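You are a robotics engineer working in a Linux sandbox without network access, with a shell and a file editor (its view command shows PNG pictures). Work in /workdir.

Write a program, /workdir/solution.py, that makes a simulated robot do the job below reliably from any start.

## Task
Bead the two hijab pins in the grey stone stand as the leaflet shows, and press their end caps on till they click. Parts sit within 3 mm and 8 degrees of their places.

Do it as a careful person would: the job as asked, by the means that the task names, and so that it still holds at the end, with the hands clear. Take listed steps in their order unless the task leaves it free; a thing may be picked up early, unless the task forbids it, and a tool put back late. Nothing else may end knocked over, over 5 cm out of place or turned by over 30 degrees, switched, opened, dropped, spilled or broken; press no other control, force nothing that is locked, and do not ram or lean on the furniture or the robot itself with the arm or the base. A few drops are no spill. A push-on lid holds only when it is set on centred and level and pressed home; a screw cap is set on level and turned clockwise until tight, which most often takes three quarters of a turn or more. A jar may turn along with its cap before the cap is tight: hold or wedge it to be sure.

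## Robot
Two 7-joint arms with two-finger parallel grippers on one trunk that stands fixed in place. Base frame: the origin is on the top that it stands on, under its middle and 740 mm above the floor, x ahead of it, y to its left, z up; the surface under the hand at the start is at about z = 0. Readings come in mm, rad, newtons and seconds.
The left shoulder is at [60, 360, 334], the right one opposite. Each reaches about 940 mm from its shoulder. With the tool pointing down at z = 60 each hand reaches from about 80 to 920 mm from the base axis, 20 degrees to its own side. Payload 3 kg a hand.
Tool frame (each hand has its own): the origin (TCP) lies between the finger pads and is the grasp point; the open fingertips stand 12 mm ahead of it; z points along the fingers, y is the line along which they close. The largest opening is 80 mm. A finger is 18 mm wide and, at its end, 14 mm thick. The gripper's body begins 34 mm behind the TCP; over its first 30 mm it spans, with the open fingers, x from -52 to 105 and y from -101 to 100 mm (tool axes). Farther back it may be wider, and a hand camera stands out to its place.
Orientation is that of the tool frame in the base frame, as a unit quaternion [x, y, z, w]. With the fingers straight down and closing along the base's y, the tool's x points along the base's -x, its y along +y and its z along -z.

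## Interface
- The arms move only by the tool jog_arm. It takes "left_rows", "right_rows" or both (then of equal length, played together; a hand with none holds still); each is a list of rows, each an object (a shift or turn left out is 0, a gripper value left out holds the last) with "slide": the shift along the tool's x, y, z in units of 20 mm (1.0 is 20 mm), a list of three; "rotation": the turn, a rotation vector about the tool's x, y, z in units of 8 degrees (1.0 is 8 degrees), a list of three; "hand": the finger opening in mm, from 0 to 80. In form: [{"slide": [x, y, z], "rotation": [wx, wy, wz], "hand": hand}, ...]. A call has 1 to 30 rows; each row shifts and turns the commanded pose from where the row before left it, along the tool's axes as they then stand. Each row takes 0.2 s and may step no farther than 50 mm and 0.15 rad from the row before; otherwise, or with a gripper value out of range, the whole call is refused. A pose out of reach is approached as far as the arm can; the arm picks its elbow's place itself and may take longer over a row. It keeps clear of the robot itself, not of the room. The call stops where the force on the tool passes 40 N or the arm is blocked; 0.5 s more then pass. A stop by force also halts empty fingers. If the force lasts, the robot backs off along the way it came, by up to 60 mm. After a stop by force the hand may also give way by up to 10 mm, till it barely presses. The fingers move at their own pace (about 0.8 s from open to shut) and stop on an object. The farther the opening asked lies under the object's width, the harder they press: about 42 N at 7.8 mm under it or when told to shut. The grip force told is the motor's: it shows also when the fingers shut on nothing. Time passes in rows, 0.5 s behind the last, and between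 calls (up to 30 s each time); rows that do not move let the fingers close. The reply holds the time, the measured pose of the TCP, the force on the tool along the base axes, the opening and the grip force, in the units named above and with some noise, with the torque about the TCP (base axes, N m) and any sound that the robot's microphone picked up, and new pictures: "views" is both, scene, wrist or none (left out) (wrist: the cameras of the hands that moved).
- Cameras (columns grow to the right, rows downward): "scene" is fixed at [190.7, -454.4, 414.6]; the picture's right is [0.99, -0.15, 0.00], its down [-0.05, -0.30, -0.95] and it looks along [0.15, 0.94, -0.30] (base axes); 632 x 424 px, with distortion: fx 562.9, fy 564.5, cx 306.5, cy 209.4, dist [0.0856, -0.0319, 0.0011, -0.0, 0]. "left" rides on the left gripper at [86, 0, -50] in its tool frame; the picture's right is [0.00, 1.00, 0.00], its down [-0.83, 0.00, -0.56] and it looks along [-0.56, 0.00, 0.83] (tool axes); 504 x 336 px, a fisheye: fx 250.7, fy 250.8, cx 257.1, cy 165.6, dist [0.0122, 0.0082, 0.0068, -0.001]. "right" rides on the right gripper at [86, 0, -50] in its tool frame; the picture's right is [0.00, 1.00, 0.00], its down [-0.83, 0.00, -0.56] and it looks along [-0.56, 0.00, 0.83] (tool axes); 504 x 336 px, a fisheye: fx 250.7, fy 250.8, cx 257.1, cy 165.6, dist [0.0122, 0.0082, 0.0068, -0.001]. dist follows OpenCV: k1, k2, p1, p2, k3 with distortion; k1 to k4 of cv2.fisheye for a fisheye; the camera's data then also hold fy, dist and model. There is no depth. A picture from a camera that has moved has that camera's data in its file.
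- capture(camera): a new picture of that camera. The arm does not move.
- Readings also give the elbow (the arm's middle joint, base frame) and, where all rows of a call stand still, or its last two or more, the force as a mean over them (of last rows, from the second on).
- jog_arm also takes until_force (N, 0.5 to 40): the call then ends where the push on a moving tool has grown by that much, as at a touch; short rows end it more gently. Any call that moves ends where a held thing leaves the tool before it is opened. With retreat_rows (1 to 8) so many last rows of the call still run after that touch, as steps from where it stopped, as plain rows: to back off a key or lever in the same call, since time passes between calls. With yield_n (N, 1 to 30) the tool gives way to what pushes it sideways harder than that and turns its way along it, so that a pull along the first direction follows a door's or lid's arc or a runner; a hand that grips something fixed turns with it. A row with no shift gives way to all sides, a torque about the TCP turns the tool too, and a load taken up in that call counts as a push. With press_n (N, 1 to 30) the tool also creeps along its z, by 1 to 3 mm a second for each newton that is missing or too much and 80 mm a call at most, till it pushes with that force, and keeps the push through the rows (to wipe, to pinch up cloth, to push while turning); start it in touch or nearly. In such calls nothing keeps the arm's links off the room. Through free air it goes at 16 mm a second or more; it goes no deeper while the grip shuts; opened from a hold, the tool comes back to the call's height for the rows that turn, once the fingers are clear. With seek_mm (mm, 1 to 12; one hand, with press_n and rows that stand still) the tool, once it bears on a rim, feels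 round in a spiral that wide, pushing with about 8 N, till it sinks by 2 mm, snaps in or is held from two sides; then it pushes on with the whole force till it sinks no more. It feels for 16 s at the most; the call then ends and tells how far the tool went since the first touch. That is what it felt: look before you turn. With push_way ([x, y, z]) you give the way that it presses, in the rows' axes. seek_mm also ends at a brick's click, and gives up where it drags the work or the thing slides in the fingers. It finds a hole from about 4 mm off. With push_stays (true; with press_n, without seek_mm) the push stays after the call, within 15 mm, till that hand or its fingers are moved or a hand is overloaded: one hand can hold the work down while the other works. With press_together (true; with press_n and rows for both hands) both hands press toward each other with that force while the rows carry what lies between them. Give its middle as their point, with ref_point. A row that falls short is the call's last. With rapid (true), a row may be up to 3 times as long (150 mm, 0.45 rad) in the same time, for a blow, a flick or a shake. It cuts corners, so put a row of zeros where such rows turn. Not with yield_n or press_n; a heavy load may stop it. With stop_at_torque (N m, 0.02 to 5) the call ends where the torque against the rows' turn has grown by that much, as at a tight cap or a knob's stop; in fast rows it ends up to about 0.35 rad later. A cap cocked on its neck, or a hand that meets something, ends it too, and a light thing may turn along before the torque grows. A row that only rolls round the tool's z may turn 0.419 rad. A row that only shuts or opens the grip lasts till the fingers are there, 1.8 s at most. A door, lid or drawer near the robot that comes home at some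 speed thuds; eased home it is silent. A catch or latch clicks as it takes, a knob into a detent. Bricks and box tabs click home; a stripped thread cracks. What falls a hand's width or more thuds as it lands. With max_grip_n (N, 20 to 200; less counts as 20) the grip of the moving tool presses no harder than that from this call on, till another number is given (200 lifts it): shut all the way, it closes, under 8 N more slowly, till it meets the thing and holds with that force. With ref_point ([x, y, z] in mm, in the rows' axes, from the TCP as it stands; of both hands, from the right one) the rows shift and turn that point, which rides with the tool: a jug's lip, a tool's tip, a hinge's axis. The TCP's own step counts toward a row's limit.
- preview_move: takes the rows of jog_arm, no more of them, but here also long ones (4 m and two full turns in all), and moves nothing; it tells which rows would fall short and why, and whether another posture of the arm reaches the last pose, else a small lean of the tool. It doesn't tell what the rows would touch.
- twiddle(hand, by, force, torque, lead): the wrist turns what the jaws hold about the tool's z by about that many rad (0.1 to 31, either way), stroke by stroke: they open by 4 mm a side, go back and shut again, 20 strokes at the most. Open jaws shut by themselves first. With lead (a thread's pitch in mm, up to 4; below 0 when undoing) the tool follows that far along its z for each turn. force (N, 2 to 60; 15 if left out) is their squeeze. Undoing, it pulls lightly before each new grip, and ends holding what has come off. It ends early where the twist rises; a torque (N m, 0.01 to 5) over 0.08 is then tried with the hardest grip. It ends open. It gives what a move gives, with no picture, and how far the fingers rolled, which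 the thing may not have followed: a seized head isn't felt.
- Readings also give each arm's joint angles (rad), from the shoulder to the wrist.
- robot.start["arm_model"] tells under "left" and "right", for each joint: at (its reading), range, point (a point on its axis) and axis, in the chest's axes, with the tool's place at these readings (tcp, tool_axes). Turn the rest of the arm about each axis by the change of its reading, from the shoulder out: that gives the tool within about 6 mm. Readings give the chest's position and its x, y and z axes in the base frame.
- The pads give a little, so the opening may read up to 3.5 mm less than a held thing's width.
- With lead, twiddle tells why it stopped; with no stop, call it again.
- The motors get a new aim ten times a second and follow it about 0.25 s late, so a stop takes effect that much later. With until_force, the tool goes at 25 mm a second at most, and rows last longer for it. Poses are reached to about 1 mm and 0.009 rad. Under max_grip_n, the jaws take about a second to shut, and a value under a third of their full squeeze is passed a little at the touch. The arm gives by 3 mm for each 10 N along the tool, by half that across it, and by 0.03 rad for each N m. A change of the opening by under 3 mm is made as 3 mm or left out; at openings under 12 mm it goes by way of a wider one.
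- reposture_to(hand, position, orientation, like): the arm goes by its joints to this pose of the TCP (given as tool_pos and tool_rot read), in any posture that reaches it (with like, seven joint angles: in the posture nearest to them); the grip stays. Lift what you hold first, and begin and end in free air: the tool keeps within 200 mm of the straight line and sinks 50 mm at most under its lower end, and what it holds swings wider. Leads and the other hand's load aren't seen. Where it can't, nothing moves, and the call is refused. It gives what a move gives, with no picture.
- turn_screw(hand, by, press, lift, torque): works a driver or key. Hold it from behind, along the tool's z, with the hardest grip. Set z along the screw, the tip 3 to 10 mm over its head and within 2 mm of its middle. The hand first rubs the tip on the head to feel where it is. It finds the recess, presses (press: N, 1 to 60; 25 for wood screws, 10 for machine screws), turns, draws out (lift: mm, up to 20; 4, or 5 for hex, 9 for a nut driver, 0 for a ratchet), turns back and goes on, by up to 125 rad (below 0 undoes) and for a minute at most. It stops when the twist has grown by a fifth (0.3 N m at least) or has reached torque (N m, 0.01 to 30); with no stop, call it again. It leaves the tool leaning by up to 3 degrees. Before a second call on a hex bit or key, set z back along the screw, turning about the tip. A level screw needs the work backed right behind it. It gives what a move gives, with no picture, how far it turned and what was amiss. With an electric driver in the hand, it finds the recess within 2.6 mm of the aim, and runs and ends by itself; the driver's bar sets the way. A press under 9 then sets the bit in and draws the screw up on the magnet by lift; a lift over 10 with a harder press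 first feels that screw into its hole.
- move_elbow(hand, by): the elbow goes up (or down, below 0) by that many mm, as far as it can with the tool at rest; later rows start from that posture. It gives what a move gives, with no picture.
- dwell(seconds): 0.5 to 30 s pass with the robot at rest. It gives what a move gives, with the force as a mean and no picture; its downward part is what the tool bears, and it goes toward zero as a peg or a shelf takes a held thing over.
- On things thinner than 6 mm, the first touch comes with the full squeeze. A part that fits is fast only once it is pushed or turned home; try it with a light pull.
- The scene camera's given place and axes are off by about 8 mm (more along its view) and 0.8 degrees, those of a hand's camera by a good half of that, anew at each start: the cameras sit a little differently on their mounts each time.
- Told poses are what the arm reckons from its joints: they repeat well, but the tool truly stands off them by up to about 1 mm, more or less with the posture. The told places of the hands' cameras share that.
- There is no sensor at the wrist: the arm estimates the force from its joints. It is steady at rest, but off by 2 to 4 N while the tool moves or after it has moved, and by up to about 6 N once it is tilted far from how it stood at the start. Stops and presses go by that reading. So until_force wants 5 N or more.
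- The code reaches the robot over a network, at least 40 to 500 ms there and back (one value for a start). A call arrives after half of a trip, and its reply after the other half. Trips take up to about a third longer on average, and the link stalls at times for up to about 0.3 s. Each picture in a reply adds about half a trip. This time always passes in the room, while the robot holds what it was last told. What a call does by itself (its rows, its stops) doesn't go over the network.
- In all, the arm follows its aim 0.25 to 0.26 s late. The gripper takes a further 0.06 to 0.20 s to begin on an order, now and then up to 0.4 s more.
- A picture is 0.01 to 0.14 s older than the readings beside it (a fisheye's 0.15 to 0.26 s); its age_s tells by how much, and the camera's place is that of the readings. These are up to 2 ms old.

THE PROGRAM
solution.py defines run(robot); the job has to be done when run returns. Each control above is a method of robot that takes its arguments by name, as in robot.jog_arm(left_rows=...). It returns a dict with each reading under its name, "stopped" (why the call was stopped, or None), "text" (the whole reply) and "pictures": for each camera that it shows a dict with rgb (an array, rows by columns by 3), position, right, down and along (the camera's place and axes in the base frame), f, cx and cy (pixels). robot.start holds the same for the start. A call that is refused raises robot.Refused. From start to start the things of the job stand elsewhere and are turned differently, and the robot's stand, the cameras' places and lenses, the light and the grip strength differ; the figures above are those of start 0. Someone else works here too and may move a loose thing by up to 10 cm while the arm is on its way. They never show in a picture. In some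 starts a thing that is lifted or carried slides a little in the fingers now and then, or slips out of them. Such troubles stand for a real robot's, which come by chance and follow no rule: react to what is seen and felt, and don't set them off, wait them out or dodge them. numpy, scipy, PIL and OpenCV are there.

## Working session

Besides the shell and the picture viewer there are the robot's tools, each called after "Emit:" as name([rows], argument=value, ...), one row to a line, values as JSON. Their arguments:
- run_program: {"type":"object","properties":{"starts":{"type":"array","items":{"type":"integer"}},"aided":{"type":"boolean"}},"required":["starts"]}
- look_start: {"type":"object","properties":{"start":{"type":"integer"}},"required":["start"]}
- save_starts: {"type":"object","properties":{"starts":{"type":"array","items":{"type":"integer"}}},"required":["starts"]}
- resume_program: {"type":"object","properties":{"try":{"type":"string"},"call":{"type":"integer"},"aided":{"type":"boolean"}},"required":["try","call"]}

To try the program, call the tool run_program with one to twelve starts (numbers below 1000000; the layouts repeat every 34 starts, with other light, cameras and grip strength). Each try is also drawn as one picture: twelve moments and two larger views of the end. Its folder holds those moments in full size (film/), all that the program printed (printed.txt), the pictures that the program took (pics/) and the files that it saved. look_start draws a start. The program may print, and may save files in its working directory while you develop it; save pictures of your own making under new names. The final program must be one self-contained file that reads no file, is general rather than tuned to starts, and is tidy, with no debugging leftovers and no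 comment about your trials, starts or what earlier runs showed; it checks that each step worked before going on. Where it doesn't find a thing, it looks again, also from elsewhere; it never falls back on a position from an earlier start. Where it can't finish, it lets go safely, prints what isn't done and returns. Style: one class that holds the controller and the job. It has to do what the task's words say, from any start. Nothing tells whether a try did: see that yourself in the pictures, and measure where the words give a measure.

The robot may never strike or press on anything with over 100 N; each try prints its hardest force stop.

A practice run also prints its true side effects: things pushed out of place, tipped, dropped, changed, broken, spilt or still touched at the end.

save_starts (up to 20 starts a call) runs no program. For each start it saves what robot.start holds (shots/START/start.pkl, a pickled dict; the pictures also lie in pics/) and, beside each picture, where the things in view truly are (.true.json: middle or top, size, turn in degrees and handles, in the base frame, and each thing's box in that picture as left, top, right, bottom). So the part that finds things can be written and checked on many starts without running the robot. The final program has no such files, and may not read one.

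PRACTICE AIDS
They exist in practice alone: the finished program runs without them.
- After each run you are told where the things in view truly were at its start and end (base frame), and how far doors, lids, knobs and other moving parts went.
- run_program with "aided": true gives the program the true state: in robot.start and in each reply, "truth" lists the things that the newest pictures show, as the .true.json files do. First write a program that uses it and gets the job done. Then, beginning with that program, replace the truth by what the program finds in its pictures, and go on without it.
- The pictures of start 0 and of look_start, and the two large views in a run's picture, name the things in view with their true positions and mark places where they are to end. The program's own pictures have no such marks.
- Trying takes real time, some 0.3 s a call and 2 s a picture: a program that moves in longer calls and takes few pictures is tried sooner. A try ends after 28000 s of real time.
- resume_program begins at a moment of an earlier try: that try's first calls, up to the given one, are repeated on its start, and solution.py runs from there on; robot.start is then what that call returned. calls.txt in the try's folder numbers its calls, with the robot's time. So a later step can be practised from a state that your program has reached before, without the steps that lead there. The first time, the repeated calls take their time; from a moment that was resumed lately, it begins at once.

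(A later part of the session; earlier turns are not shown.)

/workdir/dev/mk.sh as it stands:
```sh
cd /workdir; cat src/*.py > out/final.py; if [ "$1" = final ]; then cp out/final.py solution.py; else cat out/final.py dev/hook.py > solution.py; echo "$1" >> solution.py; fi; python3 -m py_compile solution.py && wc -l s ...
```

```bash
cd /workdir; sh dev/mk.sh final; cmp solution.py out/final_050.py; grep -n -B9 -A4 "did not get through" runs/051_start260/log.txt | cut -c1-330; grep -c REFUSED runs/051_start257/log.txt; grep REFUSED runs/051_start257/log.txt | cut -c1-250 | head
```

```text
1881 solution.py
148-[156 288s] > hover <l t35 h240 c1.5 p[240. 417.  80.] y0>
149-    .157 rep l [354.6 172.3 233.7] F [-2.0, 0.7, -1.5] g 2.2 
150-    .158 rep l [470.7 155.5 303.4] F [-1.9, 0.4, -2.0] g 2.2 
151-   REFUSED reposture_to it found no way there; nothing moved
152-    .159 jog l [455.9 186.9 265.9] F [-1.7, 1.0, -0.8] g 2.2 15
153-    .160 jog l [438.4 220.  236.4] F [-1.8, -0.8, -1.6] g 2.2 15
154-    .161 jog l [421.7 252.1 216.4] F [-2.3, -0.2, -2.1] g 2.2 15
155-    .162 jog l [403.1 284.1 203.9] F [-2.3, 0.0, -2.4] g 2.2 15
156-    .163 jog l [385.3 313.2 195.9] F [-1.7, -0.6, -1.9] g 2.2 15
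157:!! Setback: the left arm did not get through.
158-[163 314s] > seat_pin <silver pin [260.3 246.8  50. ] >
159-[163 314s] > plant_pin <silver pin [260.3 246.8  50. ] > stand
160-[163 314s] > hover <l t35 h215 c6.0 p[240. 417.  80.] y0>
161-    .164 rep l [306.2 414.9 241.1] F [-1.0, 1.1, -1.9] g 2.2 
162-   REFUSED reposture_to it found no way there; nothing moved
163-    .165 jog l [275.3 413.  203.6] F [-1.5, 0.2, -1.2] g 2.2 15
164-    .166 jog l [238.9 413.8 172. ] F [-1.7, 0.9, -1.3] g 2.2 15
165:!! Setback: the left arm did not get through.
166-[166 324s] > seat_pin <silver pin [260.3 246.8  50. ] >
167-[166 324s] > plant_pin <silver pin [260.3 246.8  50. ] > stand
168-[166 324s] > plant_pin <silver pin [260.3 246.8  50. ] > block
169-[166 324s] > hover <l t35 h140 c0.6 p[261. 247.  78.] y0>
1
   REFUSED reposture_to it found no way there; nothing moved
```

Emit:
run_program(starts=[262,263,264,265,266,267,268,269,270,271,272], aided=false)

```text
start 262: the program ran to its end; ended at 551 s after 433 calls; force stops 0; side effects: none; picture: runs/052_start262/film.png
truly, at the start (base frame, mm): pin stand middle [311.0, 283.0, 26.0], turned 8.0 degrees; hijab pin middle [314.0, 201.0, 55.0], turned -92.0 degrees; bead middle [353.0, 119.0, 5.0], turned 75.0 degrees; bead middle [571.0, 320.0, 5.0], turned -170.0 degrees; bead middle [424.0, 475.0, 5.0], turned -128.0 degrees; bead middle [365.0, 486.0, 5.0], turned -63.0 degrees; hijab pin middle [362.0, 200.0, 50.0], turned -92.0 degrees; bead middle [327.0, 449.0, 5.0], turned 155.0 degrees; bead middle [478.0, 117.0, 5.0], turned 63.0 degrees; bead middle [241.0, 141.0, 5.0], turned 66.0 degrees; end cap middle [248.0, 492.0, 7.0], turned -107.0 degrees; end cap middle [259.0,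 403.0, 7.0], turned -124.0 degrees; rolled hijab middle [437.0, 0.0, 46.0], turned -115.0 degrees; rolled hijab middle [437.0, -80.0, 46.0], turned 44.0 degrees; rolled hijab middle [357.0, 0.0, 46.0], turned 178.0 degrees; long divider middle [544.0, -145.0, 35.0], turned -90.0 degrees
truly, at the end (base frame, mm): pin stand middle [311.0, 283.0, 26.0], turned 8.0 degrees; hijab pin middle [284.0, 280.0, 57.0], turned 162.0 degrees; bead middle [283.0, 280.0, 66.0], turned 117.0 degrees; bead middle [284.0, 280.0, 96.0], turned -3.0 degrees; bead middle [283.0, 280.0, 86.0], turned -145.0 degrees; bead middle [283.0, 280.0, 76.0], turned -50.0 degrees; hijab pin middle [339.0, 287.0, 52.0], turned -155.0 degrees; bead middle [340.0, 287.0, 66.0], turned 109.0 degrees; bead middle [339.0, 288.0, 76.0], turned 27.0 degrees; bead middle [340.0, 288.0, 86.0], turned 129.0 degrees; end cap middle [284.0, 280.0, 109.0], turned -127.0 degrees; end cap middle [339.0, 287.0, 99.0], turned 179.0 degrees; rolled hijab middle [357.0, -80.0, 46.0], turned -23.0 degrees; rolled hijab middle [277.0, -80.0, 46.0], turned -90.0 degrees; rolled hijab middle [437.0, -80.0, 46.0], turned 44.0 degrees; bamboo organiser middle [336.0, -270.0, 32.0], turned -90.0 degrees
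Both pins are beaded and capped.

start 263: the program ran to its end; ended at 551 s after 461 calls; force stops 0; side effects: none; picture: runs/052_start263/film.png
truly, at the start (base frame, mm): pin stand middle [262.0, 250.0, 26.0], turned 99.0 degrees; hijab pin middle [240.0, 133.0, 55.0], turned -81.0 degrees; bead middle [512.0, 429.0, 5.0], turned 64.0 degrees; bead middle [518.0, 75.0, 5.0], turned 16.0 degrees; bead middle [536.0, 379.0, 5.0], turned -85.0 degrees; bead middle [479.0, 184.0, 10.0], turned 134.0 degrees; hijab pin middle [288.0, 141.0, 50.0], turned -81.0 degrees; bead middle [369.0, 152.0, 5.0], turned -172.0 degrees; bead middle [480.0, 146.0, 10.0], turned -85.0 degrees; bead middle [418.0, 82.0, 5.0], turned 138.0 degrees; end cap middle [182.0, 264.0, 7.0], turned 110.0 degrees; end cap middle [392.0, 209.0, 7.0], turned 66.0 degrees; rolled hijab middle [437.0, -50.0, 46.0], turned -115.0 degrees; rolled hijab middle [437.0, -130.0, 46.0], turned 44.0 degrees; rolled hijab middle [357.0, -50.0, 46.0], turned 178.0 degrees; rolled hijab middle [357.0, -130.0, 46.0], turned -23.0 degrees
truly, at the end (base frame, mm): pin stand middle [262.0, 250.0, 26.0], turned 99.0 degrees; hijab pin middle [266.0, 222.0, 57.0], turned 175.0 degrees; bead middle [266.0, 223.0, 66.0], turned 42.0 degrees; bead middle [266.0, 223.0, 76.0], turned -45.0 degrees; bead middle [266.0, 222.0, 86.0], turned 104.0 degrees; bead middle [266.0, 222.0, 96.0], turned -178.0 degrees; hijab pin middle [257.0, 278.0, 52.0], turned -97.0 degrees; bead middle [257.0, 278.0, 66.0], turned -162.0 degrees; bead middle [258.0, 279.0, 76.0], turned -120.0 degrees; bead middle [257.0, 278.0, 86.0], turned 128.0 degrees; end cap middle [266.0, 222.0, 109.0],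 turned -46.0 degrees; end cap middle [257.0, 278.0, 99.0], turned 57.0 degrees; rolled hijab middle [357.0, -130.0, 46.0], turned -23.0 degrees; rolled hijab middle [277.0, -130.0, 46.0], turned -90.0 degrees; rolled hijab middle [437.0, -130.0, 46.0], turned 44.0 degrees; rolled hijab middle [357.0, -50.0, 46.0], turned 178.0 degrees
Both pins are beaded and capped.

start 264: the program ran to its end; ended at 841 s after 607 calls; force stops 0; side effects: none; picture: runs/052_start264/film.png
truly, at the start (base frame, mm): pin stand middle [232.0, 430.0, 26.0], turned -155.0 degrees; hijab pin middle [223.0, 331.0, 55.0], turned -100.0 degrees; bead middle [386.0, 480.0, 5.0], turned 21.0 degrees; bead middle [414.0, 145.0, 5.0], turned -98.0 degrees; bead middle [509.0, 186.0, 5.0], turned 25.0 degrees; bead middle [473.0, 150.0, 5.0], turned 136.0 degrees; hijab pin middle [270.0, 323.0, 50.0], turned -100.0 degrees; bead middle [514.0, 316.0, 5.0], turned 145.0 degrees; bead middle [344.0, 236.0, 5.0], turned -142.0 degrees; bead middle [327.0, 439.0, 5.0], turned -88.0 degrees; end cap middle [135.0, 503.0, 7.0], turned -85.0 degrees; end cap middle [286.0, 531.0, 7.0], turned 109.0 degrees; rolled hijab middle [387.0, 50.0, 46.0], turned -115.0 degrees; rolled hijab middle [387.0, -30.0, 46.0], turned 44.0 degrees; rolled hijab middle [307.0, 50.0, 46.0], turned 178.0 degrees; long divider middle [459.0, -95.0, 35.0], turned -90.0 degrees
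truly, at the end (base frame, mm): pin stand middle [232.0, 430.0, 26.0], turned -155.0 degrees; hijab pin middle [257.0, 442.0, 57.0], turned -155.0 degrees; bead middle [257.0, 441.0, 66.0], turned 44.0 degrees; bead middle [257.0, 443.0, 96.0], turned 173.0 degrees; bead middle [257.0, 442.0, 86.0], turned 164.0 degrees; bead middle [257.0, 442.0, 76.0], turned 57.0 degrees; hijab pin middle [207.0, 418.0, 52.0], turned -107.0 degrees; bead middle [206.0, 419.0, 66.0], turned -42.0 degrees; bead middle [206.0, 419.0, 76.0], turned -167.0 degrees; bead middle [206.0, 419.0, 86.0], turned -78.0 degrees; end cap middle [257.0, 442.0, 109.0], turned -138.0 degrees; end cap middle [207.0, 418.0, 99.0], turned 11.0 degrees; rolled hijab middle [307.0, -30.0, 46.0], turned -23.0 degrees; bamboo organiser middle [286.0, -220.0, 32.0], turned -90.0 degrees; rolled hijab middle [387.0, -30.0, 46.0], turned 44.0 degrees; long divider middle [459.0, -95.0, 35.0], turned -90.0 degrees
Setback: the right arm did not get through.
Setback: the silver pin has to be taken another way.
Setback: the left arm did not get through.
Setback: no clear way for the left arm.
Setback: the left arm did not get through.
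Setback: the left arm did not get through.
Setback: the silver cap has to be taken another way.
Both pins are beaded and capped.

start 265: the program ran to its end; ended at 777 s after 479 calls; force stops 0; side effects: none; picture: runs/052_start265/film.png
truly, at the start (base frame, mm): pin stand middle [263.0, 320.0, 26.0], turned -152.0 degrees; hijab pin middle [242.0, 183.0, 55.0], turned -72.0 degrees; bead middle [489.0, 394.0, 10.0], turned 172.0 degrees; bead middle [510.0, 256.0, 5.0], turned 172.0 degrees; bead middle [509.0, 333.0, 5.0], turned 35.0 degrees; bead middle [463.0, 144.0, 5.0], turned -124.0 degrees; hijab pin middle [287.0, 198.0, 50.0], turned -72.0 degrees; bead middle [510.0, 120.0, 5.0], turned -38.0 degrees; bead middle [333.0, 395.0, 5.0], turned -103.0 degrees; bead middle [285.0, 92.0, 5.0], turned -60.0 degrees; end cap middle [294.0, 444.0, 7.0], turned -135.0 degrees; end cap middle [440.0, 511.0, 7.0], turned -62.0 degrees; rolled hijab middle [387.0, 0.0, 46.0], turned -115.0 degrees; leaflet middle [647.0, 345.0, 133.0], turned -92.0 degrees; rolled hijab middle [387.0, -80.0, 46.0], turned 44.0 degrees; bead board middle [437.0, 290.0, 3.0], turned -90.0 degrees
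truly, at the end (base frame, mm): pin stand middle [263.0, 320.0, 26.0], turned -152.0 degrees; hijab pin middle [288.0, 333.0, 57.0], turned -38.0 degrees; bead middle [289.0, 333.0, 66.0], turned -58.0 degrees; bead middle [289.0, 334.0, 96.0], turned 4.0 degrees; bead middle [289.0, 334.0, 86.0], turned -173.0 degrees; bead middle [288.0, 334.0, 76.0], turned 111.0 degrees; hijab pin middle [239.0, 307.0, 52.0], turned -72.0 degrees; bead middle [239.0, 307.0, 66.0], turned 61.0 degrees; bead middle [238.0, 307.0, 76.0], turned 168.0 degrees; bead middle [238.0, 307.0, 86.0], turned 81.0 degrees; end cap middle [288.0, 333.0, 109.0], turned -164.0 degrees; end cap middle [239.0, 307.0, 99.0], turned -32.0 degrees; rolled hijab middle [307.0, -80.0, 46.0], turned -23.0 degrees; rolled hijab middle [387.0, -80.0, 46.0], turned 44.0 degrees; rolled hijab middle [227.0, -80.0, 46.0], turned -90.0 degrees; long divider middle [459.0, -145.0, 35.0], turned -90.0 degrees
Setback: the fingers met something over the black bead.
Both pins are beaded and capped.

start 266: the program ran to its end; ended at 604 s after 483 calls; force stops 0; side effects: none; picture: runs/052_start266/film.png
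truly, at the start (base frame, mm): pin stand middle [309.0, 33.0, 26.0], turned 176.0 degrees; hijab pin middle [186.0, 182.0, 55.0], turned -89.0 degrees; bead middle [264.0, 320.0, 5.0], turned -125.0 degrees; bead middle [286.0, 432.0, 5.0], turned -60.0 degrees; bead middle [510.0, 194.0, 5.0], turned 6.0 degrees; bead middle [323.0, 283.0, 5.0], turned 18.0 degrees; hijab pin middle [234.0, 183.0, 50.0], turned -89.0 degrees; bead middle [314.0, 180.0, 5.0], turned 134.0 degrees; bead middle [447.0, 105.0, 5.0], turned 76.0 degrees; bead middle [353.0, 469.0, 5.0], turned -61.0 degrees; end cap middle [137.0, 272.0, 7.0], turned 147.0 degrees; end cap middle [237.0, 383.0, 7.0], turned 25.0 degrees; leaflet middle [638.0, 244.0, 133.0], turned -88.0 degrees; rolled hijab middle [387.0, -50.0, 46.0], turned -115.0 degrees; rolled hijab middle [387.0, -130.0, 46.0], turned 44.0 degrees; long divider middle [494.0, -195.0, 35.0], turned -90.0 degrees
truly, at the end (base frame, mm): pin stand middle [309.0, 33.0, 26.0], turned 176.0 degrees; hijab pin middle [337.0, 31.0, 57.0], turned -39.0 degrees; bead middle [336.0, 31.0, 66.0], turned -94.0 degrees; bead middle [337.0, 30.0, 96.0], turned -29.0 degrees; bead middle [336.0, 30.0, 86.0], turned -97.0 degrees; bead middle [336.0, 30.0, 76.0], turned 38.0 degrees; hijab pin middle [281.0, 35.0, 52.0], turned -20.0 degrees; bead middle [280.0, 35.0, 66.0], turned -134.0 degrees; bead middle [281.0, 34.0, 76.0], turned 154.0 degrees; bead middle [281.0, 36.0, 86.0], turned 178.0 degrees; end cap middle [337.0, 31.0, 109.0], turned -29.0 degrees; end cap middle [281.0, 35.0, 99.0], turned 166.0 degrees; rolled hijab middle [307.0, -130.0, 46.0], turned -23.0 degrees; rolled hijab middle [387.0, -130.0, 46.0], turned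 44.0 degrees; rolled hijab middle [227.0, -130.0, 46.0], turned -90.0 degrees; rolled hijab middle [307.0, -50.0, 46.0], turned 178.0 degrees
Setback: no clear way for the left arm.
Both pins are beaded and capped.

start 267: the program ran to its end; ended at 592 s after 438 calls; force stops 0; side effects: none; picture: runs/052_start267/film.png
truly, at the start (base frame, mm): pin stand middle [345.0, 380.0, 26.0], turned 118.0 degrees; hijab pin middle [242.0, 200.0, 55.0], turned -93.0 degrees; bead middle [562.0, 247.0, 5.0], turned 27.0 degrees; bead middle [372.0, 117.0, 5.0], turned 107.0 degrees; bead middle [472.0, 426.0, 5.0], turned 8.0 degrees; bead middle [504.0, 126.0, 10.0], turned 80.0 degrees; hijab pin middle [290.0, 198.0, 50.0], turned -93.0 degrees; bead middle [439.0, 299.0, 10.0], turned -91.0 degrees; bead middle [459.0, 61.0, 5.0], turned -12.0 degrees; bead middle [522.0, 412.0, 5.0], turned 85.0 degrees; end cap middle [210.0, 323.0, 7.0], turned -45.0 degrees; end cap middle [507.0, 467.0, 7.0], turned -79.0 degrees; rolled hijab middle [437.0, -50.0, 46.0], turned -115.0 degrees; leaflet middle [690.0, 245.0, 133.0], turned -92.0 degrees; rolled hijab middle [437.0, -130.0, 46.0], turned 44.0 degrees; long divider middle [544.0, -195.0, 35.0], turned -90.0 degrees
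truly, at the end (base frame, mm): pin stand middle [345.0, 380.0, 26.0], turned 118.0 degrees; hijab pin middle [358.0, 355.0, 57.0], turned -87.0 degrees; bead middle [358.0, 355.0, 66.0], turned 165.0 degrees; bead middle [358.0, 355.0, 76.0], turned 126.0 degrees; bead middle [358.0, 355.0, 86.0], turned -52.0 degrees; bead middle [358.0, 355.0, 96.0], turned 110.0 degrees; hijab pin middle [331.0, 404.0, 52.0], turned 21.0 degrees; bead middle [331.0, 404.0, 66.0], turned -40.0 degrees; bead middle [331.0, 404.0, 76.0], turned 21.0 degrees; bead middle [331.0, 404.0, 86.0], turned 125.0 degrees; end cap middle [358.0, 355.0, 109.0], turned -104.0 degrees; end cap middle [331.0, 404.0, 99.0], turned 4.0 degrees; rolled hijab middle [357.0, -130.0, 46.0], turned -23.0 degrees; rolled hijab middle [277.0, -130.0, 46.0], turned -90.0 degrees; rolled hijab middle [437.0, -130.0, 46.0], turned 44.0 degrees; rolled hijab middle [357.0, -50.0, 46.0], turned 178.0 degrees
Both pins are beaded and capped.

start 268: the program ran to its end; ended at 748 s after 453 calls; force stops 0; side effects: none; picture: runs/052_start268/film.png
truly, at the start (base frame, mm): pin stand middle [241.0, 264.0, 26.0], turned 26.0 degrees; hijab pin middle [259.0, 131.0, 55.0], turned -88.0 degrees; bead middle [454.0, 250.0, 10.0], turned -111.0 degrees; bead middle [349.0, 70.0, 5.0], turned -57.0 degrees; bead middle [359.0, 374.0, 10.0], turned 26.0 degrees; bead middle [387.0, 140.0, 5.0], turned -92.0 degrees; hijab pin middle [307.0, 132.0, 50.0], turned -88.0 degrees; bead middle [286.0, 49.0, 5.0], turned 88.0 degrees; bead middle [95.0, 225.0, 5.0], turned -150.0 degrees; bead middle [475.0, 122.0, 5.0], turned -37.0 degrees; end cap middle [293.0, 461.0, 7.0], turned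 -75.0 degrees; end cap middle [317.0, 410.0, 7.0], turned -55.0 degrees; leaflet middle [616.0, 213.0, 133.0], turned -91.0 degrees; rolled hijab middle [387.0, -50.0, 46.0], turned -115.0 degrees; bead board middle [408.0, 340.0, 3.0], turned -92.0 degrees; rolled hijab middle [387.0, -130.0, 46.0], turned 44.0 degrees
truly, at the end (base frame, mm): pin stand middle [241.0, 264.0, 26.0], turned 26.0 degrees; hijab pin middle [215.0, 252.0, 57.0], turned 123.0 degrees; bead middle [215.0, 252.0, 66.0], turned 101.0 degrees; bead middle [215.0, 252.0, 96.0], turned -12.0 degrees; bead middle [216.0, 253.0, 86.0], turned 136.0 degrees; bead middle [215.0, 252.0, 76.0], turned -123.0 degrees; hijab pin middle [266.0, 277.0, 52.0], turned -90.0 degrees; bead middle [266.0, 277.0, 66.0], turned -119.0 degrees; bead middle [266.0, 278.0, 76.0], turned -50.0 degrees; bead middle [266.0, 276.0, 86.0], turned -12.0 degrees; end cap middle [215.0, 252.0, 109.0], turned -15.0 degrees; end cap middle [266.0, 277.0, 99.0], turned 55.0 degrees; rolled hijab middle [307.0, -130.0, 46.0], turned -23.0 degrees; rolled hijab middle [387.0, -130.0, 46.0], turned 44.0 degrees; rolled hijab middle [227.0, -130.0, 46.0], turned -90.0 degrees; rolled hijab middle [307.0, -50.0, 46.0], turned 178.0 degrees
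Both pins are beaded and capped.

start 269: the program ran to its end; ended at 684 s after 515 calls; force stops 0; side effects: none; picture: runs/052_start269/film.png
truly, at the start (base frame, mm): pin stand middle [244.0, 331.0, 26.0], turned 17.0 degrees; hijab pin middle [268.0, 194.0, 55.0], turned -77.0 degrees; bead middle [232.0, 262.0, 5.0], turned 1.0 degrees; bead middle [416.0, 95.0, 5.0], turned 71.0 degrees; bead middle [336.0, 295.0, 5.0], turned 169.0 degrees; bead middle [270.0, 82.0, 5.0], turned 52.0 degrees; hijab pin middle [315.0, 204.0, 50.0], turned -77.0 degrees; bead middle [260.0, 119.0, 5.0], turned 168.0 degrees; bead middle [272.0, 436.0, 5.0], turned -101.0 degrees; bead middle [405.0, 356.0, 8.0], turned 27.0 degrees; end cap middle [337.0, 345.0, 7.0], turned 161.0 degrees; end cap middle [410.0, 409.0, 7.0], turned 65.0 degrees; leaflet middle [624.0, 226.0, 133.0], turned -85.0 degrees; rolled hijab middle [387.0, -50.0, 46.0], turned -115.0 degrees; wooden block middle [292.0, 199.0, 25.0], turned 13.0 degrees; bead board middle [437.0, 240.0, 3.0], turned -90.0 degrees
truly, at the end (base frame, mm): pin stand middle [244.0, 331.0, 26.0], turned 17.0 degrees; bead middle [218.0, 322.0, 66.0], turned 80.0 degrees; bead middle [218.0, 323.0, 96.0], turned 31.0 degrees; bead middle [218.0, 323.0, 86.0], turned 175.0 degrees; bead middle [218.0, 323.0, 76.0], turned 130.0 degrees; hijab pin middle [271.0, 340.0, 52.0], turned -140.0 degrees; bead middle [272.0, 340.0, 66.0], turned -134.0 degrees; bead middle [271.0, 340.0, 76.0], turned 41.0 degrees; bead middle [271.0, 340.0, 86.0], turned -1.0 degrees; end cap middle [218.0, 323.0, 109.0], turned 133.0 degrees; end cap middle [271.0, 340.0, 99.0], turned 95.0 degrees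; rolled hijab middle [307.0, -130.0, 46.0], turned -23.0 degrees; rolled hijab middle [387.0, -130.0, 46.0], turned 44.0 degrees; rolled hijab middle [227.0, -130.0, 46.0], turned -90.0 degrees; rolled hijab middle [307.0, -50.0, 46.0], turned 178.0 degrees; rolled hijab middle [387.0, -50.0, 46.0], turned -115.0 degrees
Both pins are beaded and capped.

start 270: the program ran to its end; ended at 493 s after 425 calls; force stops 0; side effects: none; picture: runs/052_start270/film.png
truly, at the start (base frame, mm): pin stand middle [286.0, 94.0, 26.0], turned -171.0 degrees; hijab pin middle [248.0, 213.0, 55.0], turned -77.0 degrees; bead middle [426.0, 485.0, 5.0], turned -150.0 degrees; bead middle [343.0, 323.0, 5.0], turned -41.0 degrees; bead middle [473.0, 337.0, 10.0], turned -176.0 degrees; bead middle [508.0, 186.0, 10.0], turned 32.0 degrees; hijab pin middle [295.0, 224.0, 50.0], turned -77.0 degrees; bead middle [374.0, 429.0, 5.0], turned 13.0 degrees; bead middle [464.0, 466.0, 5.0], turned 46.0 degrees; bead middle [548.0, 210.0, 10.0], turned 53.0 degrees; end cap middle [327.0, 452.0, 7.0], turned 50.0 degrees; end cap middle [289.0, 379.0, 7.0], turned -34.0 degrees; rolled hijab middle [437.0, 0.0, 46.0], turned -115.0 degrees; rolled hijab middle [437.0, -80.0, 46.0], turned 44.0 degrees; rolled hijab middle [357.0, 0.0, 46.0], turned 178.0 degrees; long divider middle [544.0, -145.0, 35.0], turned -90.0 degrees
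truly, at the end (base frame, mm): pin stand middle [286.0, 94.0, 26.0], turned -171.0 degrees; hijab pin middle [314.0, 99.0, 57.0], turned 130.0 degrees; bead middle [314.0, 99.0, 66.0], turned -167.0 degrees; bead middle [314.0, 99.0, 96.0], turned -49.0 degrees; bead middle [315.0, 99.0, 86.0], turned 145.0 degrees; bead middle [315.0, 98.0, 76.0], turned -18.0 degrees; hijab pin middle [258.0, 90.0, 52.0], turned -4.0 degrees; bead middle [258.0, 89.0, 66.0], turned -117.0 degrees; bead middle [258.0, 90.0, 76.0], turned -86.0 degrees; bead middle [258.0, 90.0, 86.0], turned 22.0 degrees; end cap middle [314.0, 99.0, 109.0], turned -31.0 degrees; end cap middle [258.0, 90.0, 99.0], turned -175.0 degrees; rolled hijab middle [357.0, -80.0, 46.0], turned -23.0 degrees; rolled hijab middle [277.0, -80.0, 46.0], turned -90.0 degrees; rolled hijab middle [437.0, -80.0, 46.0], turned 44.0 degrees; bamboo organiser middle [336.0, -270.0, 32.0], turned -90.0 degrees
Both pins are beaded and capped.

start 271: the program ran to its end; ended at 657 s after 499 calls; force stops 0; side effects: none; picture: runs/052_start271/film.png
truly, at the start (base frame, mm): pin stand middle [208.0, 270.0, 26.0], turned 22.0 degrees; hijab pin middle [233.0, 125.0, 55.0], turned -71.0 degrees; bead middle [323.0, 17.0, 5.0], turned 170.0 degrees; bead middle [319.0, 496.0, 5.0], turned 17.0 degrees; bead middle [508.0, 206.0, 5.0], turned 128.0 degrees; bead middle [432.0, 118.0, 7.0], turned 9.0 degrees; hijab pin middle [278.0, 140.0, 50.0], turned -71.0 degrees; bead middle [331.0, 326.0, 5.0], turned 144.0 degrees; bead middle [348.0, 64.0, 5.0], turned 120.0 degrees; bead middle [360.0, 413.0, 5.0], turned -20.0 degrees; end cap middle [236.0, 408.0, 7.0], turned -25.0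 degrees; end cap middle [236.0, 345.0, 7.0], turned 54.0 degrees; rolled hijab middle [387.0, -50.0, 46.0], turned -115.0 degrees; leaflet middle [642.0, 298.0, 133.0], turned -91.0 degrees; bead board middle [437.0, 240.0, 3.0], turned -90.0 degrees; rolled hijab middle [387.0, -130.0, 46.0], turned 44.0 degrees
truly, at the end (base frame, mm): pin stand middle [208.0, 270.0, 26.0], turned 22.0 degrees; hijab pin middle [182.0, 260.0, 57.0], turned 30.0 degrees; bead middle [182.0, 261.0, 66.0], turned 0.0 degrees; bead middle [183.0, 260.0, 96.0], turned 46.0 degrees; bead middle [182.0, 260.0, 86.0], turned -122.0 degrees; bead middle [183.0, 260.0, 76.0], turned 50.0 degrees; hijab pin middle [235.0, 281.0, 52.0], turned -124.0 degrees; bead middle [235.0, 281.0, 66.0], turned 135.0 degrees; bead middle [234.0, 281.0, 76.0], turned -149.0 degrees; bead middle [235.0, 281.0, 86.0], turned -43.0 degrees; end cap middle [182.0, 260.0, 109.0], turned -75.0 degrees; end cap middle [235.0, 281.0, 99.0], turned -5.0 degrees; rolled hijab middle [307.0, -130.0, 46.0], turned -23.0 degrees; rolled hijab middle [387.0, -130.0, 46.0], turned 44.0 degrees; rolled hijab middle [227.0, -130.0, 46.0], turned -90.0 degrees; rolled hijab middle [307.0, -50.0, 46.0], turned 178.0 degrees
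Both pins are beaded and capped.

start 272: the program ran to its end; ended at 606 s after 484 calls; force stops 0; side effects: none; picture: runs/052_start272/film.png
truly, at the start (base frame, mm): pin stand middle [347.0, 565.0, 26.0], turned -4.0 degrees; hijab pin middle [233.0, 190.0, 55.0], turned -65.0 degrees; bead middle [541.0, 291.0, 5.0], turned 4.0 degrees; bead middle [546.0, 408.0, 5.0], turned -148.0 degrees; bead middle [399.0, 415.0, 10.0], turned -40.0 degrees; bead middle [561.0, 345.0, 5.0], turned -156.0 degrees; hijab pin middle [276.0, 210.0, 50.0], turned -65.0 degrees; bead middle [545.0, 480.0, 5.0], turned -164.0 degrees; bead middle [484.0, 326.0, 10.0], turned 94.0 degrees; bead middle [359.0, 336.0, 8.0], turned -108.0 degrees; end cap middle [193.0, 514.0, 7.0], turned 74.0 degrees; end cap middle [307.0, 371.0, 7.0], turned 167.0 degrees; rolled hijab middle [437.0, 50.0, 46.0], turned -115.0 degrees; rolled hijab middle [437.0, -30.0, 46.0], turned 44.0 degrees; bead board middle [422.0, 339.0, 3.0], turned -77.0 degrees; rolled hijab middle [357.0, 50.0, 46.0], turned 178.0 degrees
truly, at the end (base frame, mm): pin stand middle [347.0, 565.0, 26.0], turned -4.0 degrees; hijab pin middle [319.0, 567.0, 57.0], turned 4.0 degrees; bead middle [320.0, 567.0, 66.0], turned 107.0 degrees; bead middle [320.0, 567.0, 96.0], turned 16.0 degrees; bead middle [320.0, 567.0, 86.0], turned -80.0 degrees; bead middle [319.0, 567.0, 76.0], turned -66.0 degrees; hijab pin middle [375.0, 563.0, 52.0], turned -117.0 degrees; bead middle [374.0, 563.0, 66.0], turned -4.0 degrees; bead middle [376.0, 563.0, 76.0], turned 63.0 degrees; bead middle [375.0, 563.0, 86.0], turned 178.0 degrees; end cap middle [319.0, 567.0, 109.0], turned 24.0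 degrees; end cap middle [375.0, 563.0, 99.0], turned 116.0 degrees; bamboo organiser middle [336.0, -220.0, 32.0], turned -90.0 degrees; rolled hijab middle [357.0, -30.0, 46.0], turned -23.0 degrees; rolled hijab middle [277.0, -30.0, 46.0], turned -90.0 degrees; rolled hijab middle [437.0, -30.0, 46.0], turned 44.0 degrees
Both pins are beaded and capped.
```

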